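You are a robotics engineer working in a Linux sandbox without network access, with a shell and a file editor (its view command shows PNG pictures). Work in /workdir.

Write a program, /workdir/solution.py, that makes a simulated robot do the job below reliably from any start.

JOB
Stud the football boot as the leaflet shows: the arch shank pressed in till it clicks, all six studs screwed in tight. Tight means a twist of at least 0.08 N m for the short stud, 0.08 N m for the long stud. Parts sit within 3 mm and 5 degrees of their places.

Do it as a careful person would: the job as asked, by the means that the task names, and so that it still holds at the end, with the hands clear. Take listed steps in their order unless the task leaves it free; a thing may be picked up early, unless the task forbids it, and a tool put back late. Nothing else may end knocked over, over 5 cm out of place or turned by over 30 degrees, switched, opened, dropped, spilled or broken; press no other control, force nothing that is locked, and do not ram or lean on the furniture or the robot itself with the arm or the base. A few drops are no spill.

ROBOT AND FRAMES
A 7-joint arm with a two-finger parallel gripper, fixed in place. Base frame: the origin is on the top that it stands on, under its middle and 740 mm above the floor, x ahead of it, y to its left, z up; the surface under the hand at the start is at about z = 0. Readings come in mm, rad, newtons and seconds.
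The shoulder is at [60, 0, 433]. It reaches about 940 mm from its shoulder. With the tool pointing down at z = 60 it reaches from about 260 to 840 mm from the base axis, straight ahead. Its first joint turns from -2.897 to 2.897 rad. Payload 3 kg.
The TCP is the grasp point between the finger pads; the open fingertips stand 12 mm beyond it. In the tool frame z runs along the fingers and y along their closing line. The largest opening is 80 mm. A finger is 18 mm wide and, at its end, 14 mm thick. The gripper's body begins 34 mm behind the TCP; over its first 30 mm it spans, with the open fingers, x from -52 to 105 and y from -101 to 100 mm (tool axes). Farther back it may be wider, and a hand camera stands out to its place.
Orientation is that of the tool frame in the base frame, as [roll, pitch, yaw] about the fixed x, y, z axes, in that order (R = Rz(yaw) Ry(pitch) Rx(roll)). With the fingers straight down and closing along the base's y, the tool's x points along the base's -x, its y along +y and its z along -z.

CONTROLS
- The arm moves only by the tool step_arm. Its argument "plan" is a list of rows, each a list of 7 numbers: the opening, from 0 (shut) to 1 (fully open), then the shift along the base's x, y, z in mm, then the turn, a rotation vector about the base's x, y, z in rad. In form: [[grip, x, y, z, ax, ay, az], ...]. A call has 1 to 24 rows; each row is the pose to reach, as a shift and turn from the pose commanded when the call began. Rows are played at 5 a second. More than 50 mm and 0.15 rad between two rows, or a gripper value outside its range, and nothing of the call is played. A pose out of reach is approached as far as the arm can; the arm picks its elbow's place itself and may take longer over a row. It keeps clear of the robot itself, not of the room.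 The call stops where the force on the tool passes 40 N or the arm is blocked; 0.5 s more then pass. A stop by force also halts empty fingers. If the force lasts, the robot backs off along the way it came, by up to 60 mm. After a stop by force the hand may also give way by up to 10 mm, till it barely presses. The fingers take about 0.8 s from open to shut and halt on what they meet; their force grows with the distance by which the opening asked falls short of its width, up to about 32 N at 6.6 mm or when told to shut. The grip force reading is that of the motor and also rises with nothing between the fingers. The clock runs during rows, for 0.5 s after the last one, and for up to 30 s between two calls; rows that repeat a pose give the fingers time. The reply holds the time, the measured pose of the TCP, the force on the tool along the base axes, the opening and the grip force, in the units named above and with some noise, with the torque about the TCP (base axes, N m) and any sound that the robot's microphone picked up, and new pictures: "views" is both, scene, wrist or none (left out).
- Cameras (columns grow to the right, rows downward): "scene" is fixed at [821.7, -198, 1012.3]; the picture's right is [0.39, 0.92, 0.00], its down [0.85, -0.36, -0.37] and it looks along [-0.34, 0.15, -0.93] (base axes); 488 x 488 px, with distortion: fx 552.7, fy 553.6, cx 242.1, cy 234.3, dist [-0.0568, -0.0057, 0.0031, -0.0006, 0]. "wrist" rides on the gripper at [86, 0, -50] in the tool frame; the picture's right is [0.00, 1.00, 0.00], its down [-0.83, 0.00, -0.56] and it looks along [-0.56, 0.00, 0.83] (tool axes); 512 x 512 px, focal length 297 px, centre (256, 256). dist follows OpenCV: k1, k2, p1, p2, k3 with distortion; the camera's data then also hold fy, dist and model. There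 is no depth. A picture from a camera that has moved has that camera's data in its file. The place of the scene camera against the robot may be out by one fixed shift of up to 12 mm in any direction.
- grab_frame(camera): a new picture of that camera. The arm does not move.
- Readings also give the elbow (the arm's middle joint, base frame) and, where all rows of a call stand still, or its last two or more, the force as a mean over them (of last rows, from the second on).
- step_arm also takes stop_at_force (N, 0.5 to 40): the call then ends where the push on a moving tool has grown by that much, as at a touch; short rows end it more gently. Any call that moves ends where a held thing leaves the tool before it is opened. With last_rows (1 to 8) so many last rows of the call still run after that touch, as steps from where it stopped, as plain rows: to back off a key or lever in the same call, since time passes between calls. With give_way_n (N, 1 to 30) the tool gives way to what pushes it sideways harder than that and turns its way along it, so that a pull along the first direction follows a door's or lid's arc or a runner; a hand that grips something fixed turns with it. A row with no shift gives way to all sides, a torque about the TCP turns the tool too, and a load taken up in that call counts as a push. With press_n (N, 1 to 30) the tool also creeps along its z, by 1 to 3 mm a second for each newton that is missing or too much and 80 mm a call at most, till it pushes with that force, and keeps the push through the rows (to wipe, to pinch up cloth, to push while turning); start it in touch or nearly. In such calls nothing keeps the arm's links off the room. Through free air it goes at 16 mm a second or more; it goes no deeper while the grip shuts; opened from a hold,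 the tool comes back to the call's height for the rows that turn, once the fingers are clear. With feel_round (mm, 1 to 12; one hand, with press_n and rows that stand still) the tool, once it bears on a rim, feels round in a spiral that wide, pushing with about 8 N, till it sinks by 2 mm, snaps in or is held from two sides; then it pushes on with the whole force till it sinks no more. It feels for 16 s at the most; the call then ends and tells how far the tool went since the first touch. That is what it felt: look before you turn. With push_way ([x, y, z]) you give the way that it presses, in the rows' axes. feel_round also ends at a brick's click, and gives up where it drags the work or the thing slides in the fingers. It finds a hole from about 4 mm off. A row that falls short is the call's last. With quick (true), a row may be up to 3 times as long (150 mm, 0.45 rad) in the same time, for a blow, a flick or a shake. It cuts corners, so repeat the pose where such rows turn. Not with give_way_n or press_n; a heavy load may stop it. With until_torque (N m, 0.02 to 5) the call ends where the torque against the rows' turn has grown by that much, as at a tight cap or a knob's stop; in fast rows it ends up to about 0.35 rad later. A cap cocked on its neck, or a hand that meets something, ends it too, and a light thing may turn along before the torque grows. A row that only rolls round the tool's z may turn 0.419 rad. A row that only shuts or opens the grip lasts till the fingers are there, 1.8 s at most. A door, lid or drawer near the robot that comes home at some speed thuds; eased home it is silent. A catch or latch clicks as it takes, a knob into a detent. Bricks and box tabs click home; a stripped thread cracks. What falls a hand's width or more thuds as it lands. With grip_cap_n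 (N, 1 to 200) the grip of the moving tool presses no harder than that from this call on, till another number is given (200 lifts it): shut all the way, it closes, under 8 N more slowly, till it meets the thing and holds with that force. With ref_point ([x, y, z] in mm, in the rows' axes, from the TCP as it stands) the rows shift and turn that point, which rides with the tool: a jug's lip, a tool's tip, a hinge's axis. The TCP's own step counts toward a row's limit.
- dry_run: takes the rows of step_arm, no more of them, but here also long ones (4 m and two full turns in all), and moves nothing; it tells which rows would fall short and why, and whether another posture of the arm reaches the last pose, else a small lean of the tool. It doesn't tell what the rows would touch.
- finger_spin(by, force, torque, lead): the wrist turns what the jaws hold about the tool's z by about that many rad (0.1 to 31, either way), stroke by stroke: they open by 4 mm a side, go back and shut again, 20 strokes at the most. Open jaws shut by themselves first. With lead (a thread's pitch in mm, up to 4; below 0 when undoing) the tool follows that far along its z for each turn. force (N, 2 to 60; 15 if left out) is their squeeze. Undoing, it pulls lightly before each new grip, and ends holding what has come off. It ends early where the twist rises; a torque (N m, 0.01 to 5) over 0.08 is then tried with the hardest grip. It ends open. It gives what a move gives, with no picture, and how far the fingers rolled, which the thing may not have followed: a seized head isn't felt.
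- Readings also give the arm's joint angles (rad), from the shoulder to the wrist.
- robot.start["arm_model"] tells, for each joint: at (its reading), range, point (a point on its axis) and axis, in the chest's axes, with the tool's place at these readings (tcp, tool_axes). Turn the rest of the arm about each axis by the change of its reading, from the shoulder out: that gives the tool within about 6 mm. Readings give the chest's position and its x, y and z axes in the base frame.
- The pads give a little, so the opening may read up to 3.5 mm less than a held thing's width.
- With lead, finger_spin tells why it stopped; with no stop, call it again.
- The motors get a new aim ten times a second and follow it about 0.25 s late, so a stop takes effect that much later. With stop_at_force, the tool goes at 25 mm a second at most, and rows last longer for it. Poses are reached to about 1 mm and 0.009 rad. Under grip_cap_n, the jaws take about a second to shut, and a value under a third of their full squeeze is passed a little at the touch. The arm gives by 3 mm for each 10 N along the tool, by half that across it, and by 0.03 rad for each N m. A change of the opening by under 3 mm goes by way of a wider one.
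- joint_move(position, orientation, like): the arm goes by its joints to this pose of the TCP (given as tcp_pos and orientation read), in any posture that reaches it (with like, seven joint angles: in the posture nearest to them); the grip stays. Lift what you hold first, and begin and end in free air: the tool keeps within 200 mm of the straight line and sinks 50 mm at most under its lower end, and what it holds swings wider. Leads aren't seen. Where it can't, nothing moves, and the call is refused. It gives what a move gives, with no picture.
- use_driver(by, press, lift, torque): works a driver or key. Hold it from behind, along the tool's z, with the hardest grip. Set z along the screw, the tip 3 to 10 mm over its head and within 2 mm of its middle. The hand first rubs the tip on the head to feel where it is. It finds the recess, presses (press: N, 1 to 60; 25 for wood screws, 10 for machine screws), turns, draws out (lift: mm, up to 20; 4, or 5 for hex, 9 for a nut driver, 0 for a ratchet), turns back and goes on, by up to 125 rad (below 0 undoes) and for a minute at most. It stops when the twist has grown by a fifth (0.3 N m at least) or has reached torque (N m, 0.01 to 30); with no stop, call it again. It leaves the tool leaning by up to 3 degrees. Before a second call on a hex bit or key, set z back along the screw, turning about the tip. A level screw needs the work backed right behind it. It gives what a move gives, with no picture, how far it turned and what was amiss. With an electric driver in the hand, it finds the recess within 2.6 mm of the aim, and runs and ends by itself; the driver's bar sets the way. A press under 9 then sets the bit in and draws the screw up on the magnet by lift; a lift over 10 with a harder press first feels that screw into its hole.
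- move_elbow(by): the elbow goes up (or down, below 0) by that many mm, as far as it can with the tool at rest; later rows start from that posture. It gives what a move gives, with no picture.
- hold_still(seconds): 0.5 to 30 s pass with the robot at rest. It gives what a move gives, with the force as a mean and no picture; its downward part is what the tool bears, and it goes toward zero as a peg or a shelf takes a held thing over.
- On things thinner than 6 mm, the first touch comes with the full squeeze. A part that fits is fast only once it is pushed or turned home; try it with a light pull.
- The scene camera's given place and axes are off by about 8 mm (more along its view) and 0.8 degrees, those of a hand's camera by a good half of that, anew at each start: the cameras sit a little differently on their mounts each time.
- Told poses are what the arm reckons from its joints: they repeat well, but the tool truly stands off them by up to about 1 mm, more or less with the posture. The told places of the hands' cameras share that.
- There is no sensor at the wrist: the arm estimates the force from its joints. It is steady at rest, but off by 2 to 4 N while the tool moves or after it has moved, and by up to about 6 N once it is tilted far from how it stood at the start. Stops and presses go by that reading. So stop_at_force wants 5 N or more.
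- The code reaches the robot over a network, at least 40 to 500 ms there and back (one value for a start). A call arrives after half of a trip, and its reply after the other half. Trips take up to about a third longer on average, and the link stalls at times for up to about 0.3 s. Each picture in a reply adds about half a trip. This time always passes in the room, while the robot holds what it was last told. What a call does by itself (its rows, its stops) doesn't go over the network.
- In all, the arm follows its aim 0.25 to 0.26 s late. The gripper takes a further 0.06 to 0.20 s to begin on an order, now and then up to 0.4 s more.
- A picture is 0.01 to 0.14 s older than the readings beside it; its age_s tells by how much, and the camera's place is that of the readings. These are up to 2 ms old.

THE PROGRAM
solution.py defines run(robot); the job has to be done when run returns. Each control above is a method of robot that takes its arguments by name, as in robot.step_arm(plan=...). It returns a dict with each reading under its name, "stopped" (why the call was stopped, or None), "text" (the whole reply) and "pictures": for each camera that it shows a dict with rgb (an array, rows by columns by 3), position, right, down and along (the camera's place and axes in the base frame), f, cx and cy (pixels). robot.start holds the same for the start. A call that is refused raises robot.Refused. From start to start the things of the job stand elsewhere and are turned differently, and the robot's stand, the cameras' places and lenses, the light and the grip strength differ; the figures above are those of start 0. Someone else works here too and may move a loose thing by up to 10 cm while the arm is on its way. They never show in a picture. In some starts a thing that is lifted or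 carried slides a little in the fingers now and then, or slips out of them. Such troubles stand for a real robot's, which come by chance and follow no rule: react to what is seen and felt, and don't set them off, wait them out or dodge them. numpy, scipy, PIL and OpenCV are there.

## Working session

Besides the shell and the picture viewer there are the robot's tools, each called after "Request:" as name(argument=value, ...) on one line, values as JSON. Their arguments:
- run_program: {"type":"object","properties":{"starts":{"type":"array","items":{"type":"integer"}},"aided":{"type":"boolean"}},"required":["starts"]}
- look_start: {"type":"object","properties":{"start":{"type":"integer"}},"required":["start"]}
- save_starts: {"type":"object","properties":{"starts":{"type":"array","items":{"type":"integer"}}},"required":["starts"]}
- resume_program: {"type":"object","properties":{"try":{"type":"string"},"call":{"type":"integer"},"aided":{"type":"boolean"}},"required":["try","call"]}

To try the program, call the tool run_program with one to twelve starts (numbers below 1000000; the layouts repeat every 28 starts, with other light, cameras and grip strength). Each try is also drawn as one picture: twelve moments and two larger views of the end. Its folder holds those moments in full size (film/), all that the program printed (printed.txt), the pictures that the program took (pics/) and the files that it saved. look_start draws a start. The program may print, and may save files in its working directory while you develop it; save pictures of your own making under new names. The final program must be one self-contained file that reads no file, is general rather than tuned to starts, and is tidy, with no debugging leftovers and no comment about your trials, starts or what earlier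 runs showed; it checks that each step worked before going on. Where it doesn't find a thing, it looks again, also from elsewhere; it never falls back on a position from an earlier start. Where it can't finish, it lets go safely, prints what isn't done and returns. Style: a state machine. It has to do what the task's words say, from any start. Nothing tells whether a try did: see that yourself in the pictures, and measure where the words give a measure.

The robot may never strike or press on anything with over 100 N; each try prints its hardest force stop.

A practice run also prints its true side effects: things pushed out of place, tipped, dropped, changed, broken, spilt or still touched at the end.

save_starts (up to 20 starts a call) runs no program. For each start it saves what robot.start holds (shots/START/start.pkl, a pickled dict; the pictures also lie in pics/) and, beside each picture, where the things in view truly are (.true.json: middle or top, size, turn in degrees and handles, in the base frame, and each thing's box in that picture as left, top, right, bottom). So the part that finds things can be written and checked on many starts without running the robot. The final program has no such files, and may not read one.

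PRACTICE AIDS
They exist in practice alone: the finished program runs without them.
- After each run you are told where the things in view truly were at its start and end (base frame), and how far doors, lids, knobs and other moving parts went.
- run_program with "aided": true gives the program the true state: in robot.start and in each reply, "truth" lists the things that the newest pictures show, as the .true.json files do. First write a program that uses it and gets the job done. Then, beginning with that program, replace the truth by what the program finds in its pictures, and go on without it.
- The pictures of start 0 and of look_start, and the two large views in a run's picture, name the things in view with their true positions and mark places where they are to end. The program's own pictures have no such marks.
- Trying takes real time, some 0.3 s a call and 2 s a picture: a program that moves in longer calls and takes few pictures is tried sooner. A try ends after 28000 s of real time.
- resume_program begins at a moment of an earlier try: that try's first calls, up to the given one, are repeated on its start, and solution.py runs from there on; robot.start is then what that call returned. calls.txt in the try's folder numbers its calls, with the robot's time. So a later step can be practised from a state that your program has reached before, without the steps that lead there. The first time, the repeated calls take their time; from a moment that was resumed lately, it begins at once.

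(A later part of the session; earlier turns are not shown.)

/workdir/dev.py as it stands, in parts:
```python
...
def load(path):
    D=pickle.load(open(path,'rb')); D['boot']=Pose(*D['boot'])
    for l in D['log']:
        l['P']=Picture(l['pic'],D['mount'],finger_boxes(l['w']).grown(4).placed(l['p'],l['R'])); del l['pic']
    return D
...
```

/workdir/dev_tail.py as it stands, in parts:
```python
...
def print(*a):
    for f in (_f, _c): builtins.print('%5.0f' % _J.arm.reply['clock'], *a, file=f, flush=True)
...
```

```bash
cd /workdir && cat src/70_job.py
```

```text
# --------------------------------------------------------------------------------------------------
# The job
# --------------------------------------------------------------------------------------------------

class State(Enum):
    FIND_BOOT = auto()
    SURVEY = auto()
    SEARCH_SOLE = auto()
    CHOOSE = auto()
    INSPECT = auto()
    APPROACH = auto()
    MAKE_ROOM = auto()
    GRIP = auto()
    LAY_DOWN = auto()
    INSERT = auto()
    PRESS = auto()
    SCREW = auto()
    RECOVER = auto()
    FINISH = auto()
    END = auto()


class Job:
    """A state machine: each state's method does its step, checks it and names the next state."""
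    MOST_TROUBLES, MOST_SURVEYS = 25, 14
    LEAFLET_PLAY = 42.0
    THREAD_TURN, TIGHT_TORQUE, LEAST_TORQUE = 37.0, 0.115, 0.09

    def __init__(self, robot):
        self.robot, self.arm = robot, Arm(robot)
        self.planner = Planner(self.arm)
        self.mount = np.zeros(6)
        self.scene = Scene([Seat(SHANK, SLOT)] + [Seat(SHORT_STUD, SOCKETS[i]) for i in (3, 5, 2, 4)]
                           + [Seat(LONG_STUD, SOCKETS[i]) for i in (1, 0)], [], Boxes.of())
        self.home = self.arm.q
        self.leaflet_home = None
        self.part = self.pick = self.hold = self.seat = self.course = None
        self.empty_spots = []
        self.troubles = self.surveys = 0
        self.survey_is_fresh = False

    def run(self):
        state = State.FIND_BOOT
        while state is not State.END:
            try:
                state = getattr(self, state.name.lower())()
            except Trouble as trouble:
                print(f"{state.name}: {trouble}")
                self.troubles += 1
                state = State.END if state is State.FINISH else State.RECOVER
        for seat in self.scene.waiting():
            print(f"Not done: the {seat.name}.")

    # Moving and looking

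    def reach(self, q, obstacles=None):
        """Go to a posture; tells whether there was a way."""
        try:
            self.arm.travel(q, obstacles or self.scene.obstacles())
        except NoWay:
            self.planner.unreached.append(q)
            return False
        return True

    def take_up(self, approaches):
        """Go to the start of the first of some approaches to which there is a way."""
        for self.course in islice(approaches, 6):
            if self.reach(self.course.q):
                return self.course
        raise NoWay("the arm cannot get there")

    def snap(self):
        data = self.robot.grab_frame(camera="wrist")["pictures"]["wrist"]
        return Picture(data, self.mount, finger_boxes(self.arm.opening).grown(4).placed(self.arm.place, self.arm.axes))

    def look(self, target, distances, leans, cost, obstacles, blockers=None):
        """A list with the picture from the cheapest viewpoint that can be reached, or an empty one."""
        views = self.planner.views(target, distances, leans, cost, obstacles, blockers)
        return [self.snap()] if any(self.reach(q, obstacles) for q in islice(views, 5)) else []

    def look_closely(self, target, earlier, steepness):
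        """A close picture at about this angle from the vertical, from a new side."""
        def cost(looks, distance):
            alike = sum(3 * np.exp(4 * (looks @ picture.axes[:, 2] - 1)) for picture in earlier)
            return distance / 45 + 2.5 * np.abs(np.arccos(-looks[:, 2]) - np.radians(steepness)) + alike

        obstacles = self.scene.obstacles()
        blockers = (obstacles + COLUMN).grown(6)
        return self.look(target, [115, 140, 170, 210, 270], [-38, -22, -10, 4, 18, 32], cost, obstacles,
                         blockers.only(blockers.distance(target) > 0))

    def look_at_sole(self):
        """Pictures of the whole sole from all round."""
        scene, pictures = self.scene, []
        for steepness in (0.6, 0.6, 0.6, 0.1):
            def cost(looks, far):
                alike = sum(6 * np.exp(4 * (looks @ picture.axes[:, 2] - 1)) for picture in pictures)
                return far / 60 + 4 * np.abs(np.arccos(-looks[:, 2]) - steepness) + alike
            pictures += self.look(scene.boot.origin, [185, 230], [0, 14, 30], cost, TABLE.grown(25) + scene.obstacles())
        return pictures

    # Finding things

    def find_boot(self):
        """Find the boot roughly before going anywhere: where it stands tells where the walls are."""
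        scene = self.scene
        for roll in (1.2, -1.2, -1.2, -1.2, 1.2, 1.2, 1.2, 1.2, -1.2):
            shown = self.robot.grab_frame(camera="scene")["pictures"]["scene"]
            scene.boot = find_boot(self.snap()) or find_boot(Picture(shown, np.zeros(6)))
            if scene.boot:
                break
            self.arm.slide(self.arm.place + 12 * UP, about_z(roll) @ self.arm.axes, step=25)
        else:
            print("The boot was not found.")
            return State.END
        self.arm.set_opening(FULL_OPENING)
        seen = self.look(scene.boot.origin, [300, 350, 420], [10, 22, 34], lambda looks, far: far / 100 + 8 * looks[:, 2],
                         ANYTHING_UNSEEN + scene.furniture().grown(30))
        scene.boot = find_boot(seen[0]) if seen else None
        if not scene.boot:
            raise Trouble("the boot is not where it seemed to be")
        return State.SURVEY

    def survey(self):
        """Look the whole bench over from above; each survey looks from somewhere else."""
        scene, first = self.scene, self.leaflet_home is None
        if self.surveys == self.MOST_SURVEYS:
            return State.FINISH
        self.arm.set_opening(FULL_OPENING)
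        shift, slant = 50 * self.arm.random.normal(size=2) * (self.surveys > 0), 0.25 * (self.surveys % 2)
        self.surveys += 1
        obstacles, pictures = scene.obstacles() + (ANYTHING_UNSEEN if scene.leaflet is None else Boxes.of()), []
        for spot in ((-260, -150), (0, -170), (260, -150), (260, 130), (0, 130), (-260, 130)):
            pictures += self.look(scene.boot.point(np.append(spot + shift, 0)) * [1, 1, 0], [420, 470, 540], [8, 20, 34],
                                  lambda looks, far: far / 200 + 3 * np.abs(np.arccos(-looks[:, 2]) - slant), obstacles)
        if len(pictures) < 3:
            raise Trouble("the bench cannot be looked over")
        if first:
            scene.boot, _ = calibrate(pictures, scene.boot, self.mount)
        scene.leaflet = find_leaflet(pictures, scene.boot) or scene.leaflet
        if scene.leaflet is None:
            raise Trouble("the leaflet was not found")
        if first:
            scene.boot, sightings = calibrate(pictures + self.look_at_sole(), scene.boot, self.mount)
            if sightings < 20:
                raise Trouble("the sockets were not seen well enough")
            self.leaflet_home = scene.leaflet
        bench = BenchMap(pictures, scene.boot,
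                         STAND + COLUMN + scene.boot.boxes(BOOT).grown(2) + scene.leaflet.boxes(LEAFLET).grown(3))
        scene.holders = bench.holders()
        scene.loose = sorted(bench.parts(scene.furniture() + scene.holders), key=self.times_found_empty)
        self.survey_is_fresh = True
        kind = scene.waiting()[0].kind
        found = sum(part.kind is kind and part.fit > 0 and not self.times_found_empty(part) for part in scene.loose)
        return State.CHOOSE if first or found >= len(scene.open_seats(kind)) else State.SEARCH_SOLE

    def search_sole(self):
        """A part that is missing from the bench may have dropped on the sole, between those that are fitted."""
        scene, pictures = self.scene, self.look_at_sole()
        if len(pictures) > 1:
            kind, spots = scene.waiting()[0].kind, scene.boot.point(level_grid(10 * UP, (84, 24), 24).reshape(-1, 3))
            fits = [part for spot in spots for part in fit_part(kind, pictures, spot, scene.floors(spot))
                    if part.fit > kind.least_fit and not scene.is_fitted(part) and not self.times_found_empty(part)]
            scene.loose[:0] = sorted(fits, key=lambda part: -part.fit)[:1]
        return State.CHOOSE

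    def times_found_empty(self, part):
        return sum(other.kind is part.kind and norm(other.centre - part.centre) < 10 for other in self.empty_spots)

    def choose(self):
        """Take up the first step of the leaflet that is not done; a shank that was heard to pop out is not."""
        self.scene.seats[0].done &= self.arm.clicked
        waiting = self.scene.waiting()
        if not waiting:
            return State.FINISH
        kind, self.course = waiting[0].kind, None
        self.seat = next((seat for seat in waiting if seat.kind is kind and seat.filled), None)
        if self.seat:
            return State.PRESS if kind is SHANK else State.SCREW
        choice = [part for part in self.scene.loose if part.kind is kind and (part.fit > 0 or self.survey_is_fresh)]
        if not choice:
            return State.SURVEY
        self.part = choice[0]
        return State.INSPECT

    def inspect(self):
        """Measure how the chosen part lies, with more pictures for as long as that is in doubt."""
        scene, guess, pictures = self.scene, self.part, []
        self.arm.set_opening(FULL_OPENING)
        for steepness in guess.kind.steepnesses:
            pictures += self.look_closely(guess.centre, pictures, steepness)
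            if len(pictures) < 2:
                continue
            best, second = fit_part(guess.kind, pictures, guess.centre, scene.floors(guess.centre))[:2]
            if best.fit < guess.kind.least_fit or len(pictures) > 2 and best.fit - second.fit > 20:
                break
        scene.loose.remove(guess)
        if len(pictures) < 2 or best.fit < guess.kind.least_fit or scene.is_fitted(best):
            self.survey_is_fresh &= guess.fit <= 0 or self.times_found_empty(guess) > 0
            self.empty_spots.append(guess)
            return State.CHOOSE
        self.part = best
        scene.loose = [best] + [part for part in scene.loose if best.boxes.distance(part.centre).min() > 5]
        return State.APPROACH

    # Taking a part

    def approach(self):
        """Find a way to take the part and go to its start."""
        for picks in (self.planner.picks, self.planner.sweeps):
            for self.pick in islice(picks(self.part, self.scene), 6):
                self.course = self.pick.approach
                self.arm.set_opening(self.pick.opening)
                if self.reach(self.course.q):
                    return State.GRIP
            if picks == self.planner.picks and self.leaflet_is_in_the_way():
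                return State.MAKE_ROOM
        self.scene.loose.append(self.scene.loose.pop(0))
        self.troubles += 2
        raise Trouble(f"the {self.part.kind.name} cannot be reached")

    def leaflet_is_in_the_way(self):
        roomier = replace(self.scene.with_leaflet_pushed(80), loose=[])
        return self.scene.leaflet.boxes(LEAFLET).distance(self.part.centre).min() < 130 and self.leaflet_play() > 5 \
            and any(self.planner.picks(self.part, roomier))

    def leaflet_play(self):
        """How far the leaflet may still go back, and yet be in its place and clear of the wall."""
        now, home, middles = self.scene.leaflet, self.leaflet_home, [[0, 0, 0], [0, 95, 0]]
        behind = now.point([np.clip(3 * now.local(self.part.centre)[0], -210, 210), 193, 0])
        to_wall = self.scene.boot.boxes(WALLS).distance(behind).min()
        return min(self.LEAFLET_PLAY - norm(now.point(middles) - home.point(middles)).max(), to_wall)

    def make_room(self):
        """Slide the leaflet back a little with the fingertips."""
        self.arm.set_opening(0)
        course = self.take_up(self.planner.pushes(self.scene, self.part.centre, min(self.leaflet_play(), 24)))
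        self.arm.slide(course.place, course.axes, step=2.5, rest=1, stop_at_force=12)
        self.arm.slide(course.place + course.back, course.axes, rest=1)
        return State.SURVEY

    def grip(self):
        """See that the part is still there, grip it and lift it."""
        arm, part, pick, course = self.arm, self.part, self.pick, self.course
        arm.settle(course.place + course.back, course.axes)
        again = refit_part(part, self.snap())
        if again.fit < part.kind.least_fit / 2 or norm(again.centre - part.centre) > 3.5:
            raise Trouble(f"the {part.kind.name} is not where it was")
        place = course.place + (again.centre - part.centre) / 2
        if not arm.slide(place + course.back / 4, course.axes, stop_at_force=12)["stopped"]:
            arm.slide(place, course.axes, step=4, rest=2, stop_at_force=12)
        if norm(arm.place - place) < 2.5:
            arm.set_opening(0)
        if arm.grip == 0 and arm.opening > 4:
            self.scene.loose.remove(part)
            self.hold = pick.hold
        else:
            arm.set_opening(pick.opening)
        arm.slide(arm.place + course.back + 3 * UP, step=8, rest=1)
        if not self.hold:
            raise Trouble(f"the {part.kind.name} was not gripped")
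        self.check_hold()
        if not -3 < arm.opening - self.hold.width < 1.5:
            self.hold.width = arm.opening
            pick.lay_lean = np.clip(np.arcsin(course.axes[2, 0]), *LAY_LEANS)
        return State.INSERT if pick.lay_lean is None else State.LAY_DOWN

    def check_hold(self):
        """See that the part is still in the fingers."""
        if self.arm.opening < 4:
            raise Trouble(f"the {self.hold.part.kind.name} has slipped out of the fingers")

    def let_go(self):
        self.arm.set_opening(min(self.arm.opening + 9, FULL_OPENING))
        self.hold = None
        self.arm.slide(self.arm.place + 35 * UP, step=8, rest=1)

    def lay_down(self):
        """Set the held part down in a roomy place, nearer to upright than it was."""
        scene, held, lean = self.scene, self.hold.part, self.pick.lay_lean
        centres = scene.free_spots(self.arm.place) + (held.kind.depth(tool_axes(0.0, lean) @ held.axes) + LAY_GAP) * UP
        course = self.take_up(self.planner.settings(self.hold, centres, lean, ALL_ROUND, scene.obstacles()))
        self.check_hold()
        self.arm.touch(course.place, course.axes, 12, LAY_GAP + 4, force=6)
        scene.loose.insert(0, Part(held.kind, centres[course.index], course.axes @ held.axes, 1))
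        self.let_go()
        return State.CHOOSE

    # Fitting a part

    def insert(self):
        """Lower the held part into a seat, feeling round for it if need be, and let go once it is held there."""
        arm, kind = self.arm, self.hold.part.kind
        course = self.take_up(self.planner.insertions(self.hold, self.scene))
        self.check_hold()
        self.seat = self.scene.open_seats(kind)[course.index]
        arm.touch(course.place, course.axes, 11, 7)
        self.check_hold()
        if arm.play() > kind.play:
            arm.feel_for_hole()
            if arm.play() > kind.play and not arm.slide(arm.place + 15 * UP, step=1.5, stop_at_force=10)["stopped"]:
                raise Trouble(f"the {kind.name} does not go in")
        self.check_hold()
        self.seat.filled, self.seat.turned = True, 0.0
        self.let_go()
        return State.CHOOSE

    def go_over_seat(self, height, opening, yaws):
        self.arm.set_opening(opening)
        return self.take_up(self.planner.over_seat(self.seat, height, opening, yaws, self.scene))

    def is_home(self, place, axes, force):
        """Bear on the seat's part with the shut fingertips; whether its top is as low as it should be."""
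        kind = self.seat.kind
        aim = np.append(place[:2], self.scene.boot.origin[2] + kind.foot - kind.home + kind.top + FINGERTIP)
        over = self.arm.touch(aim, axes, 10, 9, force) - aim[2]
        self.arm.slide(aim + 30 * UP, rest=1)
        return -2.5 < over < 2.4

    def give_up_seat(self, why):
        """Count the seat's part as loose again, to be looked for on the sole."""
        self.seat.filled = False
        self.scene.loose.insert(0, replace(self.seat.part(self.scene.boot, 0), fit=1))
        raise Trouble(f"the {self.seat.kind.name} {why}")

    def press(self):
        """Press the shank until it has clicked and is home."""
        course = self.go_over_seat(26, 0, self.scene.boot.yaw + ALL_ROUND[::6])
        if not (self.is_home(course.place, course.axes, 20) and self.arm.clicked):
            if not self.is_home(course.place, course.axes, 32):
                self.give_up_seat("does not go home")
        self.seat.done = self.arm.clicked = True
        return State.CHOOSE

    def screw(self):
        """Turn the stud in from above, then feel that it is down on the sole."""
        arm, opening = self.arm, 2 * STUD_RADIUS + 9
        course = self.go_over_seat(15, opening, self.scene.boot.yaw + self.seat.stroke_starts)
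        arm.settle(course.place + 24 * UP, course.axes)
        try:
            self.turn_in(self.seat, course)
        finally:
            arm.set_opening(opening)
            arm.slide(arm.place + 28 * UP, rest=1)
        arm.set_opening(0)
        if not self.is_home(course.place, course.axes, 7):
            raise Trouble(f"the {self.seat.kind.name} is tight, but not home")
        self.seat.done = True
        return State.CHOOSE

    def turn_in(self, seat, course):
        """Grip and turn, until fresh grips find the stud tight."""
        arm, times_reached = self.arm, 0
        while seat.turned < 2 * self.THREAD_TURN:
            to_go = max(self.THREAD_TURN - seat.turned, 0)
            place = course.place + to_go * seat.kind.pitch / (2 * np.pi) * UP
            if arm.slide(place, course.axes, step=4, rest=2, stop_at_force=12)["stopped"]:
                raise Trouble(f"the fingers do not get round the {seat.kind.name}")
            arm.set_opening(0)
            if not -3 < arm.opening - 2 * STUD_RADIUS < 1.5:
                self.give_up_seat("does not stand in its socket")
            torque = self.TIGHT_TORQUE if seat.turned < 1.4 * self.THREAD_TURN else self.LEAST_TORQUE
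            rolled, reached = arm.spin(seat.stroke or (19 if to_go > 10 else 6.4), seat.kind.pitch, torque)
            if rolled < 1 and not reached:
                raise Trouble("the wrist has no room to turn")
            seat.turned += rolled
            times_reached += reached and seat.turned > self.THREAD_TURN
            if reached and rolled < 0.45 or times_reached == 3:
                return
        self.give_up_seat("does not get tight")

    # Troubles and the end

    def recover(self):
        """Get clear, and go on from what is in the hand."""
        if self.scene.boot is None or self.leaflet_home is None:
            return State.FIND_BOOT if self.troubles < self.MOST_TROUBLES else State.END
        if self.troubles >= self.MOST_TROUBLES + (5 if self.hold else 0):
            return State.FINISH
        self.arm.ease_off(self.scene.obstacles())
        if self.hold and self.arm.opening < 4:
            self.hold = None
            return State.SURVEY
        if self.course:
            self.planner.failed.append(self.course)
        if self.hold:
            self.pick.lay_lean = np.clip(self.hold.upright_lean, *LAY_LEANS)
            return State.LAY_DOWN
        return State.CHOOSE

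    def finish(self):
        """Set down whatever is still held, and take the hand clear."""
        if self.hold:
            self.arm.slide(self.arm.place * [1, 1, 0], step=20, stop_at_force=6)
            self.let_go()
        if not self.reach(self.home):
            self.arm.ease_off(self.scene.obstacles())
        return State.END


def run(robot):
    Job(robot).run()
```

```bash
cd /workdir && cat src/30_things.py src/60_plan.py
```

```text
# --------------------------------------------------------------------------------------------------
# The things of the job, each in its own frame
# --------------------------------------------------------------------------------------------------

TABLE = Boxes.of((-2000, 2000, -2000, 2000, -100, 0, 0))
ANYTHING_UNSEEN = Boxes.of((-2000, 2000, -2000, 2000, -100, 270, 0))

# The boot: the origin is in the middle of the sole's face, x points to the toe.
SOLE_HEIGHT = 128.3
SOCKETS = np.array([[-78.5, -21.35, 0], [-78.5, 20.95, 0], [26.0, -26.2, 0], [26.0, 27.0, 0],
                    [73.15, -24.2, 0], [73.15, 21.05, 0]])
RING_RADIUS = 5.7
SLOT, SLOT_HALF = np.array([-27.2, 0.95, 0.0]), np.array([26.3, 8.9])
SOLE_OUTLINE = np.array([
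    [-105, -2], [-99, -20], [-85, -29], [-60, -32], [-16, -32], [12, -36], [45, -41], [74, -37], [94, -25],
    [105, -5], [98, 17], [86, 27], [63, 37], [30, 42], [-28, 34], [-66, 32], [-88, 28], [-100, 17]])
BOOT = Boxes.of(
    (-105, -98, -17, 17, -20, 0, 0), (-98, -88, -26, 27, -20, 0, 0), (-88, -10, -32, 34, -20, 0, 0),
    (-10, 76, -41, 42, -26, 0, 0), (76, 90, -36, 31, -24, 0, 0), (90, 105, -24, 21, -18, 0, 0),
    (-78, 0, -6, 8, -50, -24, 24), (0, 78, -21, 22, -40, -14, 12),
    (-62, -48, -2, 2, -100, -70, 23), (60, 70, -5, 5, -120, -40, 5))
BOOT_PLATE = Boxes.of((-105, 105, -46, 46, 0, 10, 0), (-127, 127, -12, 12, 0, 4, 0),
                      (-121, -112, -4.5, 4.5, 0, 7, 0), (112, 121, -4.5, 4.5, 0, 7, 0)).placed(-SOLE_HEIGHT * UP, np.eye(3))

# The stand is bolted to the bench. Walls run along the bench's back and its end beyond the toe.
BENCH_LOW, BENCH_HIGH = np.array([-600.0, -385.0]), np.array([600.0, 405.0])
WALLS = Boxes.of((-1500, 1500, 395, 600, -200, 1500, 0), (590, 800, -1500, 1500, -200, 1500, 0))

# The leaflet: the origin is in the middle of its lower edge, y points to its back.
LEAFLET_TILT = turn([np.radians(61.5), 0, 0])
LEAFLET = Boxes.of((-212, 212, 0, 304, -6, 0, 3)).placed([0, 0, 0], LEAFLET_TILT) \
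    + Boxes.of((-212, 212, 75, 190, 0, 130, 0), (-212, 212, 125, 165, 0, 230, 0))
# How dark its print is, in squares of 15 mm.
LEAFLET_PRINT = np.array([[".:+*#".index(mark) for mark in row] for row in (
    "::.......::.....+*++....:++.",
    ":.::.....::.....::::...:::+.",
    ".:*++:::..............:.....",
    "..###*++....:+:......:+.:...",
    ".:###**+...::*#+..:+:+::+...",
    ".*######+...:::..::+:::+:...",
    "..:+*###*:+:::+:..:+::.:::..",
    ".......:..**++:.:.+++++++:..",
    ".:........++++:+:.:++:+++::.",
    ":+.....:+:........:::::::::.",
    "........:..::...............",
    "..........:+++:::...........",
    ".....+....:##**++..:++:::+:.",
    "....:.....:###+*+..+:+*:::+.",
    "....::....*#####*+.:++++:+:.",
    "....:.+*+.:+*####*..::::::..",
    "...:+::::.....::+...........",
    "...:++++:.........:...:.....")], float)
HOLDER_HEIGHT = 14.0


@dataclass
class Pose:
    """Where a thing stands that keeps level."""
    origin: np.ndarray
    yaw: float

    def point(self, local):
        return self.origin + np.asarray(local, float) @ about_z(self.yaw).T

    def local(self, point):
        return (point - self.origin) @ about_z(self.yaw)

    def boxes(self, shape):
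        return shape.placed(self.origin, about_z(self.yaw))


# --------------------------------------------------------------------------------------------------
# Planning: what is where, where to look from, how to take hold of a part and how to set it down
# --------------------------------------------------------------------------------------------------

ALL_ROUND = np.radians(np.arange(0, 360, 15))
PICK_YAWS, PICK_LEANS = np.radians(np.arange(0, 360, 5)), np.radians(np.arange(-36, 53, 4))
LAY_LEANS = np.radians([-32, 48])
STEEPEST_INSERTION = np.radians(66)
ENTRY_DEPTH, LAY_GAP = 1.5, 1.5


@dataclass(eq=False)
class Seat:
    """A place in the sole, in the boot's frame."""
    kind: Kind
    spot: np.ndarray
    filled: bool = False
    done: bool = False
    turned: float = 0.0

    @property
    def name(self):
        if self.kind is SHANK:
            return self.kind.name
        row = "heel" if self.spot[0] < 0 else "ball" if self.spot[0] < 50 else "toe"
        return f"{self.kind.name} at the {row}, on the side {'towards' if self.spot[1] > 0 else 'away from'} the leaflet"

    @property
    def stroke(self):
        """At the heel, open fingers would graze the shank: there they turn only so far, and clear of it."""
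        return 2.1 if self.spot[0] < SLOT[0] else None

    @property
    def stroke_starts(self):
        """The tool's yaws from which it may turn a stud."""
        if self.stroke is None:
            return ALL_ROUND
        return heading(SLOT - [20, 0, 0] - self.spot) + self.stroke / 2 + np.array([0, np.pi])

    def part(self, boot, depth):
        """Its part, with the foot so far below the sole's face."""
        return Part(self.kind, boot.point(self.spot + (self.kind.foot - depth) * UP), about_z(boot.yaw))


@dataclass
class Scene:
    """What is known of where things are. The seats are listed in the leaflet's order."""
    seats: list
    loose: list
    holders: Boxes
    boot: Pose = None
    leaflet: Pose = None

    def waiting(self):
        return [seat for seat in self.seats if not seat.done]

    def open_seats(self, kind):
        return [seat for seat in self.seats if seat.kind is kind and not seat.filled]

    def fitted(self, but=None):
        return sum((seat.part(self.boot, seat.kind.home if seat.done else 0).boxes
                    for seat in self.seats if seat.filled and seat is not but), Boxes.of())

    def is_fitted(self, part):
        """Whether what looks like a loose part is one that is in its seat."""
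        return bool(np.any(self.fitted().distance(part.centre - 6 * UP) < 3))

    def furniture(self):
        boxes = STAND + self.boot.boxes(BOOT + BOOT_PLATE + WALLS)
        return boxes if self.leaflet is None else boxes + self.leaflet.boxes(LEAFLET)

    def obstacles(self, but=None):
        """Everything that the hand has to keep clear of, but for one loose part or one seat's part."""
        return sum((part.boxes.grown(1.5) for part in self.loose if part is not but and part.fit > 0),
                   TABLE + self.furniture() + self.holders + self.fitted(but))

    def floors(self, point):
        """The heights of whatever a part near this point could rest on."""
        if point[2] > SOLE_HEIGHT:
            return self.boot.origin[2:]
        low = self.holders + self.boot.boxes(BOOT_PLATE)
        under = low.distance(point * [1, 1, 0]) < 10
        return np.unique(np.append((low.centre + low.half)[under, 2].round(), 0))

    def free_spots(self, near):
        """Roomy places on the bench at an easy reach, the best first."""
        spots = self.boot.point(level_grid(np.array([0, -60, 0]), (440, 200), 40).reshape(-1, 3)) * [1, 1, 0]
        room = (self.furniture() + self.holders).distance(spots + 8 * UP).min(1)
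        for part in self.loose:
            room = np.minimum(room, 1.5 * norm(part.centre - spots))
        cost = 300 / np.clip(room, 1, 170) + np.abs(norm(spots) - 530) / 100 + norm(spots - near) / 600
        return spots[np.argsort(cost)[:5]]

    def with_leaflet_pushed(self, by):
        return replace(self, leaflet=Pose(self.leaflet.point([0, by, 0]), self.leaflet.yaw))


@dataclass
class Approach:
    """A tool pose at the work, the straight way back from it and a posture at the end of that way."""
    index: int
    place: np.ndarray
    axes: np.ndarray
    back: np.ndarray
    q: np.ndarray
    cost: float


@dataclass
class Hold:
    """How a part sits in the hand (its pose in the tool's frame), and how wide it is there."""
    part: Part
    width: float

    @property
    def upright_lean(self):
        """The tool's lean at which the part stands upright."""
        return np.arctan2(self.part.axes[0, 2], -self.part.axes[2, 2])


@dataclass
class Pick:
    """A way to take a part. With a lean to lay it down at, it does not lead straight into a seat."""
    approach: Approach
    hold: Hold
    opening: float
    lay_lean: float


def fingertip_drop(offset, lean):
    """How far the fingers' ends reach below a held part's origin."""
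    sine, cosine = np.sin(lean), np.cos(lean)
    corner = np.maximum(12 * cosine + 9 * np.abs(sine), -7 * cosine + 11.5 * np.abs(sine))
    return corner + offset[..., 0] * sine - offset[..., 2] * cosine


class Planner:
    """Finds poses and postures that keep clear of the obstacles, and shuns those that have failed."""

    def __init__(self, arm):
        self.arm, self.model = arm, arm.model
        self.failed, self.unreached = [], []

    def effort(self, q):
        shunned = sum(3 * np.exp(-(norm((q - other)[:, :6]) / 0.6) ** 2) for other in self.unreached[-12:])
        return self.model.strain(q)[0] + 0.15 * norm(q - self.arm.q) + shunned

    def cheapest_first(self, q, costs, good):
        """The indices and costs of the good postures that differ, each time the cheapest that is left."""
        while good.any():
            totals = np.where(good, costs + self.effort(q), np.inf)
            best = totals.argmin()
            yield best, totals[best]
            good = good & (norm(q - q[best]) > 0.15)

    def views(self, target, distances, leans, cost, obstacles, blockers=None):
        """Postures in which the hand's camera looks at a point, the best first."""
        yaw, lean, distance = combinations(ALL_ROUND[::2], np.radians(leans), distances)
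        axes = tool_axes(yaw, lean)
        looks = axes @ CAMERA_LOOK
        eyes = target - distance[:, None] * looks
        places, costs = eyes - axes @ CAMERA_PLACE, cost(looks, distance)
        good = clearance(hand_boxes(FULL_OPENING).placed(places, axes), obstacles) > self.arm.TRAVEL_GAP
        if blockers is not None:
            good &= ~blockers.hide(eyes, target)
        order = np.argsort(costs)
        order = order[good[order]]
        for first in range(0, len(order), 60):
            index, q = self.model.postures(places[order[first:first + 60]], axes[order[first:first + 60]])
            index = order[first + index]
            free = self.model.link_room(q, obstacles) > self.arm.TRAVEL_GAP
            yield from (q[j] for j, _ in self.cheapest_first(q, costs[index], free))

    def approaches(self, places, axes, backs, costs, opening, obstacles, shut=0, variants=1):
        """Those of some tool poses that the arm can go into and out of, roughly the cheapest first.

        The fingers come with an opening and shut by so much. Where the poses come in runs of variants,
        only the best of each run is offered.
        """
        near = obstacles.only(obstacles.distance(places[::variants]).min(0) < 260)
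        costs, opening = costs.astype(float), np.broadcast_to(opening, len(costs))
        for failed in self.failed:
            costs += 2 * (norm(places - failed.place) < 25) * np.exp(-(norm(turn_between(axes, failed.axes)) / 0.3) ** 2)
        for width in np.unique(opening[np.isfinite(costs)]):
            shapes = (HAND, (0, 0.4, 1), 2.0, 16), (finger_boxes(width, width - shut), (0, 0.12, 0.4), 0.6, 6)
            for shape, shares, least, ample in shapes:
                for share in shares:
                    left = np.isfinite(costs) & (opening == width)
                    gaps = clearance(shape.placed((places + share * backs)[left], axes[left]), near, ample)
                    costs[left] += np.where(gaps > least, least / np.maximum(gaps, least) - least / ample, np.inf)
        order = costs.reshape(-1, variants).argmin(1) + np.arange(0, len(costs), variants)
        order = sorted(order[np.isfinite(costs[order])], key=costs.__getitem__)
        for first in range(0, len(order), 40):
            batch = np.array(order[first:first + 40])
            index, q = self.model.postures(places[batch], axes[batch])
            index = batch[index]
            outer, good = self.model.solve((places + backs)[index], axes[index], q, rounds=12, relax=0)
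            room = np.minimum(self.model.link_room(q, obstacles), self.model.link_room(outer, obstacles))
            good &= (room > 4) & (norm(outer - q) < 1.0)
            for j, cost in self.cheapest_first(q, costs[index] + 6 / np.maximum(room, 1), good):
                yield Approach(index[j], places[index[j]], axes[index[j]], backs[index[j]], outer[j], cost)

    def settings(self, hold, centres, lean, yaws, obstacles):
        """Approaches from above that bring a held part's origin to one of some points."""
        which, yaw = combinations(np.arange(len(centres)), yaws)
        axes = tool_axes(yaw, lean + 0 * yaw)
        for approach in self.approaches(centres[which] - axes @ hold.part.centre, axes, np.tile(35 * UP, (len(yaw), 1)),
                                        0.4 * which, hold.width + 8, obstacles):
            yield replace(approach, index=which[approach.index])

    def insertions(self, hold, scene):
        """Approaches that enter a held part in one of the open seats."""
        kind = hold.part.kind
        centres = np.array([seat.part(scene.boot, ENTRY_DEPTH).centre for seat in scene.open_seats(kind)])
        yaws = scene.boot.yaw + (np.array([0, np.pi]) if kind is SHANK else ALL_ROUND)
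        return self.settings(hold, centres, hold.upright_lean, yaws, scene.obstacles())

    def over_seat(self, seat, height, opening, yaws, scene):
        """Approaches of the upright tool to a height over a seat, first those with room for the wrist to turn."""
        place = scene.boot.point(seat.spot + height * UP)
        yaw, outwards = combinations(yaws, [0, 30])
        backs = 30 * UP + np.outer(outwards, unit(place * [1, 1, 0]))
        for room in (3.2, 2.2, 0):
            yield from (approach for approach in self.approaches(
                place + 0 * backs, tool_axes(yaw), backs, outwards / 100, opening, scene.obstacles(but=seat))
                if self.model.wrist_room(approach.q) >= room)

    def picks(self, part, scene):
        """Ways to take a part: first those that lead straight into a seat, then those that set it down better."""
        leads_on = {}
        for pick in self.grips(part, scene, laying_down=False):
            key = round(pick.hold.upright_lean, 2), *pick.hold.part.centre
            if key not in leads_on:
                leads_on[key] = any(self.insertions(pick.hold, scene))
            if leads_on[key]:
                yield pick
        yield from self.grips(part, scene, laying_down=True)

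    def sweeps(self, part, scene):
        """Ways to get a part out of a corner: by its edge or its top, or swept over from one finger to the other."""
        for known in (scene, replace(scene, loose=[])):
            picks = [pick for sweep, higher in product((0, 13, -13, 20, -20, 26, -26), (0, 3.5, 7))
                     for pick in islice(self.grips(part, known, True, 7.0, sweep, higher), 1)]
            yield from sorted(picks, key=lambda pick: pick.approach.cost + 0.005 * pick.opening)

    def grips(self, part, scene, laying_down, off_middle=4.0, sweep=0, higher=0):
        """Picks with the part up to so far off the pads' middle, and the hand so much aside and higher."""
        kind = part.kind
        on_end = kind is not SHANK and abs(part.axes[2, 2]) > 0.95
        yaw, lean = combinations((scene.boot.yaw if on_end else heading(part.axes[:, 0])) + PICK_YAWS, PICK_LEANS)
        axes = tool_axes(yaw, lean)
        held = np.swapaxes(axes, 1, 2) @ part.axes
        extent = held[:, 1] @ kind.mesh.middle.T
        width, aside = np.ptp(extent, axis=1).round(), (extent.max(1) + extent.min(1)) / 2
        end_lean, end_height, costs = self.release(kind, held, lean, laying_down)

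        x, z = off_middle * np.array([0, -0.5, 0.5, -1, 1]), kind.deepest_grip + higher + np.arange(0, 4.6, 0.5)
        offsets = np.stack(np.broadcast_arrays(x[:, None], -aside[:, None, None], z), -1)
        clear = (fingertip_drop(offsets, lean[:, None, None]) < kind.depth(part.axes) - 1.3) \
            & (fingertip_drop(offsets, end_lean[:, None, None]) < end_height[:, None, None] - 1.0)
        offsets = np.take_along_axis(offsets, clear.argmax(2)[..., None, None], 2)[:, :, 0]
        slack = np.where(clear.any(2), 0.1 * np.abs(x) + 0.04 * (offsets[..., 2] - z[0] + 2) ** 2 + 0.1 * higher, np.inf)

        pose, along_fingers, shift = combinations(np.arange(len(yaw)), [0, 1], np.arange(len(x)))
        places = part.centre - apply(axes[pose], offsets[pose, shift] + [0, sweep, 0])
        backs = 45 * np.where(along_fingers[:, None], -axes[pose, :, 2], UP)
        costs = costs[pose] + slack[pose, shift] + 0.1 * along_fingers
        for spare in np.array([16, 8]) + 2 * abs(sweep):
            opening = width[pose] + spare
            for approach in self.approaches(places, axes[pose], backs, np.where(opening <= FULL_OPENING, costs, np.inf),
                                            opening, scene.obstacles(but=part), spare, len(x)):
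                i = pose[approach.index]
                hold = Hold(Part(kind, offsets[i, shift[approach.index]], held[i]), width[i])
                yield Pick(approach, hold, width[i] + spare, end_lean[i] if laying_down else None)

    @staticmethod
    def release(kind, held, lean, laying_down):
        """For some grips: the lean to let go at, the part's height over the ground then, and a cost."""
        upright_lean = np.arctan2(held[:, 0, 2], -held[:, 2, 2])
        skew = np.arccos(np.minimum(np.abs(held[:, 1]).max(1) if kind is SHANK else
                                    np.maximum(np.abs(held[:, 1, 2]), norm(held[:, 1, :2])), 1))
        turnable = (np.abs(held[:, 1, 2]) < 0.05) & (skew < 0.05)
        if not laying_down:
            fits = turnable & (np.abs(upright_lean) < STEEPEST_INSERTION) & ((kind is not SHANK) | (np.abs(held[:, 1, 1]) > 0.9))
            costs = 1.2 * np.abs(lean) + 0.8 * np.abs(upright_lean) + 0.5 * upright_lean ** 2
            return upright_lean, 0 * lean + kind.foot - ENTRY_DEPTH, np.where(fits, costs, np.inf)
        needed = upright_lean - np.clip(upright_lean, *LAY_LEANS)
        rests = np.sort(np.append(kind.rests[kind.rests < 1.6], np.radians([100, 110, 120, 180])))
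        tilt = np.sign(needed) * rests[np.searchsorted(rests, np.abs(needed) - 1e-3)]
        end_lean = np.where(turnable, np.clip(upright_lean - tilt, *LAY_LEANS), lean)
        after = tool_axes(0 * lean, end_lean) @ held
        costs = 0.6 * np.abs(lean) + 0.4 * np.abs(end_lean) + 5 * np.arccos(np.clip(after[:, 2, 2], -1, 1)) + 3 * skew
        return end_lean, np.array([kind.depth(a) for a in after]) + LAY_GAP, np.where((kind is SHANK) & (skew > 0.3), np.inf, costs)

    def pushes(self, scene, beside, by):
        """Approaches that push the leaflet back with the shut fingertips, more so at the end near a place."""
        pushed = scene.with_leaflet_pushed(by)
        along = np.clip(1.4 * scene.leaflet.local(beside)[0], -185, 185)
        side, high, yaw, lean = combinations(along * np.array([1, 0.7, 0.4]), [150, 180, 210],
                                             scene.leaflet.yaw + ALL_ROUND[::3], np.radians([-30, 0, 30, 50]))
        axes, normal = tool_axes(yaw, lean), about_z(scene.leaflet.yaw) @ LEAFLET_TILT[:, 2]
        standoff = -((normal @ axes) @ finger_boxes(0).corners().reshape(-1, 3).T).min(1) + 5
        places = pushed.leaflet.point(np.stack([side, high, 0 * side], -1) @ LEAFLET_TILT.T) + np.outer(standoff, normal)
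        backs = np.tile(scene.leaflet.point([0, -12, 0]) - pushed.leaflet.origin, (len(yaw), 1))
        costs = high / 100 + np.abs(side - along) / 100 + 2 * axes[:, :, 2] @ normal
        for approach in self.approaches(places, axes, backs, costs, 0, pushed.obstacles()):
            yield replace(approach, place=approach.place - 5 * normal, back=approach.back + 5 * normal)
```

```bash
cd /workdir && cat x_jm.py; cat dev_tail.py; cat rep.sh; ls runs/029_start211; cat t33.py | head -40
```

```text
# dev only: which joint moves are refused
def _run(J):
    J.find_boot(); J.survey(); A = J.arm; M = A.model; ob = J.scene.obstacles(); rng = np.random.default_rng(int(abs(J.scene.boot.origin[1]))); out = []
    while len(out) < 450:
        a = A.q; b = np.clip(a + rng.normal(0, [0.4, 0.25, 0.4, 0.15, 0.8, 0.3, 0.7], (300, 7)) * rng.uniform(0.2, 1), M.low, M.high)
        tcp, tool = M.forward(b)[:2]
        ok = (tool[:, 2, 2] < -0.75) & (b[:, 5] < max(0.6, a[5] - 0.1)) & (np.abs(b[:, 2]) < 1.5) & (M.room(b, 80, ob) > 25) & (np.abs(b[:, 0]) < 2.2)
        for q in b[ok][:4]:
            if not A.leg_is_free(a, q, ob): continue
            (place,), (axes,), _, _ = M.forward(q[None])
            try: A.call("joint_move", position=place.tolist(), like=q.tolist(), orientation=Rotation.from_matrix(axes).as_euler("xyz").tolist())
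            except NoWay: out.append((a, q, None)); continue
            out.append((a, q, A.q)); break
        else:
            if not ok.any() or rng.uniform() < 0.1: A.ease_off(ob)
        if A.reply['clock'] > 2500: break
    pickle.dump(out, open('moves.pkl', 'wb'))
Job.run = _run


import resource, pickle, time, builtins, traceback, sys
_f = open('notes.txt', 'w'); _c = open('detail.txt', 'w')
np.set_printoptions(precision=2, suppress=True, linewidth=200)
_J = None
def print(*a):
    for f in (_f, _c): builtins.print('%5.0f' % _J.arm.reply['clock'], *a, file=f, flush=True)
def detail(*a): builtins.print('%5.0f' % _J.arm.reply['clock'], '  ', *a, file=_c, flush=True)
def _tilt(p): return np.degrees(np.arccos(np.clip(p.axes[2, 2], -1, 1)))
def _loc(p): return (_J.scene.boot.local(p)).round(1)
_MID = {'arch shank': 0, 'short stud': -0.6, 'long stud': 1.0}
def _wrap(owner, name, after):
    f = getattr(owner, name) if not isinstance(owner, dict) else owner[name]
    def g(*a, **k):
        r = f(*a, **k); after(r, *a, **k); return r
    if isinstance(owner, dict): owner[name] = g
    else: setattr(owner, name, g)
def _true_near(name, c):
    T = [t for t in _J.robot.last or [] if t['name'] == name]
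    if not T: return 'T none'
    t = min(T, key=lambda t: norm(t['centre'] - c)); return 'Terr %s t%d' % ((t['centre'] - c).round(1), t['tilt'])
_wrap(globals(), 'fit_part', lambda r, k, P, *a: sys._getframe(2).f_code.co_name == 'inspect' and detail('fit', k.name, len(P), _loc(r[0].centre), ' '.join('%.0f:%.0f' % (_tilt(p), p.fit) for p in r[:3]), _true_near(k.name, r[0].centre + r[0].axes[:, 2] * _MID[k.name])))
_wrap(globals(), 'refit_part', lambda r, p, P: detail('refit', (r.centre - p.centre)[:2], round(r.fit)))
_wrap(Arm, 'touch', lambda r, a, *x, **k: detail('touch', _J.scene.boot.local(a.place), a.reply['contact_force'], bool(a.reply['stopped']), a.opening))
_wrap(Arm, 'spin', lambda r, a, by, lead, tq: detail('spin', round(by, 1), tq, r, _loc(a.place), a.q))
_wrap(Arm, 'play', lambda r, a: detail('play %.1f' % r, _loc(a.place)))
_wrap(Arm, 'feel_for_hole', lambda r, a: print('  FELT', _loc(a.place), str(a.reply['stopped'])[17:60]))
_wrap(Job, 'check_hold', lambda r, J: J.arm.place[2] > 40 and J.course is not J.pick.approach and norm(J.arm.place - J.course.place) > 20 and J.snap())
_wrap(Job, 'reach', lambda r, J, q, *a: r or detail('no way', q))
_wrap(Job, 'survey', lambda r, J: print('survey', J.surveys, 'leaf', _loc(J.scene.leaflet.origin)[:2], round(np.degrees(J.scene.leaflet.yaw - J.scene.boot.yaw), 1), ' '.join('%s%d,%d:%.0f' % (p.kind.name[0], *_loc(p.centre)[:2], p.fit) for p in J.scene.loose if p.fit > -2)))
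_wrap(Job, 'search_sole', lambda r, J: print('SOLE', [(p.kind.name, _loc(p.centre), round(_tilt(p)), round(p.fit)) for p in J.scene.loose if p.centre[2] > 100], [(t['name'], _loc(np.array(t['centre'])), t['tilt']) for t in J.robot.last or [] if t['centre'][2] > 134 and ('stud' in t['name'] or 'shank' in t['name'])]))
_wrap(Job, 'inspect', lambda r, J: print('found' if r is State.APPROACH else 'ABSENT', J.part.kind.name, _loc(J.part.centre), 't%.0f' % _tilt(J.part), round(J.part.fit), _true_near(J.part.kind.name, J.part.centre + J.part.axes[:, 2] * _MID[J.part.kind.name])))
_wrap(Job, 'approach', lambda r, J: print('PUSH') if r is State.MAKE_ROOM else print('  pick lean %.0f up %.0f' % (np.degrees(np.arcsin(J.course.axes[2, 0])), np.degrees(J.pick.hold.upright_lean)), J.pick.hold.part.centre, J.pick.opening, '' if J.pick.lay_lean is None else 'LAY %.0f' % np.degrees(J.pick.lay_lean)))
_wrap(Job, 'grip', lambda r, J: detail('gripped', J.arm.opening, r.name))
_wrap(Job, 'insert', lambda r, J: print('  in', J.seat.spot[:2], 'clicked', J.arm.clicked))
_wrap(Job, 'is_home', lambda r, J, p, a, f: f > 25 and print('  HARD PRESS', J.arm.clicked))
_wrap(Job, 'screw', lambda r, J: print('  tight after %.1f' % J.seat.turned))
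_wrap(Job, 'press', lambda r, J: print('  pressed, clicks 1'))
_wrap(Job, 'lay_down', lambda r, J: print('  laid', _loc(J.scene.loose[0].centre), 't%.0f' % _tilt(J.scene.loose[0])))
class Spy:
    def __init__(s, robot): s._r = robot; s.start = robot.start; s.Refused = robot.Refused; s.log = []; s.truth = {}; s.last = None; s.n = 0
    def __getattr__(s, name):
        f = getattr(s._r, name)
        def g(**k):
            try: o = f(**k)
            except s.Refused as e:
                detail('REFUSED', name, str(e)[:80], _J.arm.q, np.array(k.get('like', 0))); raise
            s.n += 1
            fr = sys._getframe(1); names = []
            while fr: names.append(fr.f_code.co_name); fr = fr.f_back
            names = [n for n in names if n not in ('g', 'call', 'rows', '<genexpr>')]
            st = o.get('stopped')
            if st and name != 'finger_spin' and 'feel_for_hole' not in names and not ('touch' in names and 'as much as was asked' in st): print('STOP', s.n, names[:4], st.split(';')[0].split('(the read')[0].replace('the force on the tool', 'F').replace('stopped in', ''), _loc(np.array(o['tcp_pos'])), np.array(o['joint angles']).round(1))
            if 'heard' in o.get('text', ''): print('HEARD', names[:3], [l for l in o['text'].split('\n') if 'heard' in l], o.get('heard'))
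            if name == 'grab_frame' and k['camera'] == 'wrist':
                tag = next((t for n, t in (('search_sole', 'sole'), ('look_at_sole', 'calib'), ('survey', 'survey'), ('find_boot', 'find'), ('inspect', 'close'), ('insert', 'hold'), ('lay_down', 'hold'), ('grip', 'pre')) if n in names), names[2])
                a = _J.arm; P = _J.part; H = _J.hold; s.last = o.get('truth')
                for t in o.get('truth') or []:
                    if 'stud' not in t['name'] and 'shank' not in t['name'] or 'holder' in t['name']: s.truth[t['name']] = t
                s.log.append(dict(name=tag, pic=o['pictures']['wrist'], p=a.place, R=a.axes, q=a.q, w=a.opening, truth=o.get('truth'), clock=a.reply['clock'], n=_J.surveys, call=s.n,
                                  guess=P and (P.kind.name, P.centre, P.axes), hold=H and (H.part.kind.name, H.part.centre, H.part.axes)))
                if tag == 'hold' and o.get('truth') and H:
                    T = [t for t in o['truth'] if t['name'] == H.part.kind.name]
                    if T:
                        t = min(T, key=lambda t: norm(t['centre'] - a.place)); mid = H.part.centre + H.part.axes[:, 2] * _MID[t['name']]
                        print('  true hold error', ((t['centre'] - a.place) @ a.axes - mid).round(1), 'tilt', t['tilt'], 'vs %.0f' % np.degrees(np.arccos(np.clip((a.axes @ H.part.axes)[2, 2], -1, 1))), 'w', a.opening)
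            return o
        return g
def run(robot):
    global _J
    spy = Spy(robot); _J = Job(spy); t0 = time.time()
    try: _J.run()
    except Exception: print('CRASH', traceback.format_exc())
    print('END done', sum(s.done for s in _J.scene.seats), 'troubles', _J.troubles, 'surveys', _J.surveys, 'calls', spy.n, 'real %.0f cpu %.0f mem %d' % (time.time() - t0, time.process_time(), resource.getrusage(0).ru_maxrss // 1024))
    if _J.scene.boot: pickle.dump(dict(log=spy.log, truth=list(spy.truth.values()), start=robot.start, boot=(_J.scene.boot.origin, _J.scene.boot.yaw), mount=_J.mount), open('log.pkl', 'wb'))
#!/bin/bash
# compact report of a run: ./rep.sh 024
for d in /workdir/runs/$1_start*; do echo "== ${d##*start} (L$(( ${d##*start} % 28 )))  $(grep -h 'tight after' $d/notes.txt | awk '{printf "%s ",$4}') $(grep -h 'END done' $d/notes.txt | cut -c11-)"; grep -v "HEARD.*thud\|HEARD.*snap\|true hold\|Not done\|  pick\|found \|survey [0-9]\|  in \[\|tight after\|pressed, clicks 1\|END done" $d/notes.txt | sed 's/; the commanded pose.*//; s/stopped in //; s/the force on the tool/F/; s/(the readings.*//' | cut -c1-170 | head -${2:-12}; done
calls.txt
detail.txt
film
film.png
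log.pkl
moves.pkl
notes.txt
pics
printed.txt
solution.py
import pickle,numpy as np
R=pickle.load(open('tmp/w0.pkl','rb'))+pickle.load(open('tmp/w1.pkl','rb'))
print([r[2] for r in R[::6]])
for k in R[0][3]:
    up=np.array([r[3][k] for r in R if r[1]<8]); ti=np.array([r[3][k] for r in R if 35<r[1]<50])
    print(k,len(up),len(ti),'upright',np.sort(up[:,1]-up[:,0])[::-1][:7].round(),'tipped',np.sort(ti[:,1]-ti[:,0])[:7].round(),'err',up[:,5].mean().round(2),ti[:,5].mean().round(2), '90/107 over true',(up[:,2:4].max(1)-up[:,0]).max().round(),(ti[:,2:4].max(1)-ti[:,1]).max().round())
    print('    least',up[:,0].min().round(),ti[:,1].min().round())
```

```bash
cd /workdir && cat > t34.py <<'E'
import pickle,numpy as np
np.set_printoptions(precision=2,suppress=True,linewidth=200)
R=pickle.load(open('runs/029_start211/moves.pkl','rb'))+pickle.load(open('runs/029_start200/moves.pkl','rb'))
print(len(R),sum(r[2] is None for r in R))
off=[r for r in R if r[2] is not None and np.abs(r[2]-r[1]).max()>0.15]
print('off',len(off))
for a,q,g in [r for r in R if r[2] is None][:60]: print(a,q)
print()
for a,q,g in off[:25]: print(a,q,g)
E
python3 t34.py; grep REFUSED runs/029_start211/detail.txt | cut -c1-110 | awk '{$1="";print}' | cut -c1-95| sort | uniq -c
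```

```text
900 0
off 57

[ 1.55 -0.04 -0.91  2.62  1.81 -0.05 -3.49] [ 1.97 -0.2  -1.    2.62  2.11  0.09 -3.02] [ 1.79 -0.17 -0.83  2.63  2.08  0.13 -2.95]
[ 1.28  0.84 -1.    2.29 -0.79 -0.13 -2.72] [ 1.35  0.82 -0.75  2.19 -0.63 -0.21 -2.86] [ 1.35  0.84 -0.79  2.16 -0.84 -0.23 -2.65]
[ 1.9   0.79 -1.03  2.42 -0.55 -0.27 -2.76] [ 1.86  0.72 -0.89  2.5  -0.55 -0.24 -3.56] [ 1.87  0.74 -0.93  2.47 -0.75 -0.24 -3.37]
[ 1.21  0.43 -0.7   2.48 -0.83  0.09  1.02] [ 1.03  0.22 -0.86  2.37 -0.94 -0.08  2.04] [ 1.12  0.23 -0.93  2.4  -0.75 -0.1   1.88]
[ 1.13  0.45 -0.78  2.31 -1.72 -0.12  1.61] [ 1.23  0.51 -0.66  2.41 -1.29 -0.15  1.98] [ 1.27  0.51 -0.68  2.47 -1.01 -0.17  1.73]
[ 1.68  0.62 -0.87  2.61  0.63 -0.12  1.09] [ 1.49  0.5  -1.34  2.74  0.46 -0.18  1.67] [ 1.46  0.48 -1.29  2.73  0.61 -0.19  1.54]
[ 0.47  0.15 -0.68  2.86  2.25  0.03  2.01] [ 0.51  0.44 -0.87  2.79  1.99  0.1   2.04] [ 0.33  0.38 -0.73  2.76  2.09  0.02  1.86]
[ 0.6  -0.14 -1.07  2.92  2.09  0.1   2.04] [ 0.45 -0.22 -1.15  2.92  1.48 -0.13  1.87] [ 0.64 -0.29 -1.34  2.86  1.68 -0.2   1.62]
[ 0.64 -0.29 -1.34  2.86  1.68 -0.2   1.62] [ 0.81 -0.24 -1.27  2.92  1.88 -0.54  1.92] [ 0.51 -0.1  -0.97  2.88  2.05 -0.42  1.77]
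[-0.12 -0.34 -0.61  2.87  2.29 -0.53  1.55] [-0.05 -0.24 -0.91  2.92  2.02 -0.19  2.04] [-0.02 -0.21 -1.    2.85  2.28 -0.19  1.73]
[-0.02 -0.21 -1.    2.85  2.28 -0.19  1.73] [ 0.22 -0.27 -0.76  2.92  1.53 -0.06  1.91] [ 0.58 -0.36 -1.14  2.81  1.88 -0.19  1.49]
[ 1.33  0.11 -0.78  2.69  1.75 -0.46  1.93] [ 1.19  0.12 -1.13  2.72  1.82 -0.54  1.83] [ 1.35  0.19 -1.3   2.7   1.9  -0.46  1.77]
[ 0.96  0.18 -1.03  2.79  0.7  -0.42  2.01] [ 0.53  0.08 -1.32  2.91 -0.23 -0.27  2.04] [ 0.36  0.04 -1.09  2.91 -0.   -0.27  1.85]
[ 0.93 -0.1   0.4   2.73 -1.95 -0.04  0.78] [ 1.23  0.02 -0.08  2.78  0.44 -0.14  2.04] [ 1.03  0.03  0.15  2.76  0.63 -0.14  1.87]
[ 1.27  0.39 -0.25  2.42  2.33 -0.02  1.89] [ 1.34  0.47 -0.27  2.43  2.2  -0.25  2.04] [ 1.37  0.48 -0.32  2.39  2.34 -0.25  1.88]
[ 1.87  0.14 -0.38  2.63  1.9  -0.08  1.4 ] [ 1.86  0.04 -0.79  2.67  1.87  0.13  1.54] [ 1.61  0.03 -0.53  2.66  1.89  0.12  1.52]
[-0.39 -0.25 -0.06  2.86  0.06  0.26  1.09] [0.16 0.05 0.12 2.65 0.26 0.51 1.5 ] [-0.01  0.05  0.29  2.65  0.24  0.51  1.52]
[ 1.19  0.17  0.55  2.47 -2.67 -0.01  0.83] [ 1.37  0.12  0.21  2.55 -2.82 -0.11  1.61] [ 1.29  0.12  0.26  2.57 -2.7  -0.11  1.45]
[ 1.29  0.12  0.26  2.57 -2.7  -0.11  1.45] [ 1.31  0.19 -0.23  2.47 -2.09 -0.16  2.04] [ 1.25  0.18 -0.19  2.5  -1.96 -0.15  1.88]
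[ 1.78  0.53 -0.59  2.36 -1.15 -0.1   0.93] [ 1.78  0.41 -0.15  2.5  -0.33 -0.21  0.89] [ 1.82  0.42 -0.24  2.47 -0.59 -0.21  1.13]
[ 0.74  0.59 -0.84  2.34 -1.17 -0.49  1.25] [ 0.7   0.54 -0.92  2.18 -1.46 -0.28  2.04] [ 0.62  0.45 -0.78  2.31 -0.97 -0.21  1.5 ]
[ 1.01  0.31 -0.94  2.5  -2.7  -0.16 -0.03] [ 1.    0.32 -0.98  2.55 -2.66 -0.19  0.37] [ 1.03  0.32 -1.05  2.59 -2.49 -0.18  0.15]
[ 0.88 -0.13 -0.55  2.54 -2.53 -0.05 -0.24] [ 1.36  0.01 -1.21  2.44 -2.82 -0.22 -0.82] [ 1.07  0.01 -0.92  2.44 -2.83 -0.22 -0.81]
[ 0.79  0.01 -0.81  2.73 -2.16 -0.28  0.04] [ 0.69 -0.   -0.45  2.64 -1.71 -0.54  0.68] [ 0.88  0.   -0.64  2.64 -1.71 -0.54  0.67]
[ 0.44 -0.12 -0.64  2.5   0.29  0.56  1.36] [ 0.1  -0.    0.09  2.36  1.04  0.4   1.81] [ 0.28 -0.   -0.09  2.36  1.03  0.4   1.81]
```

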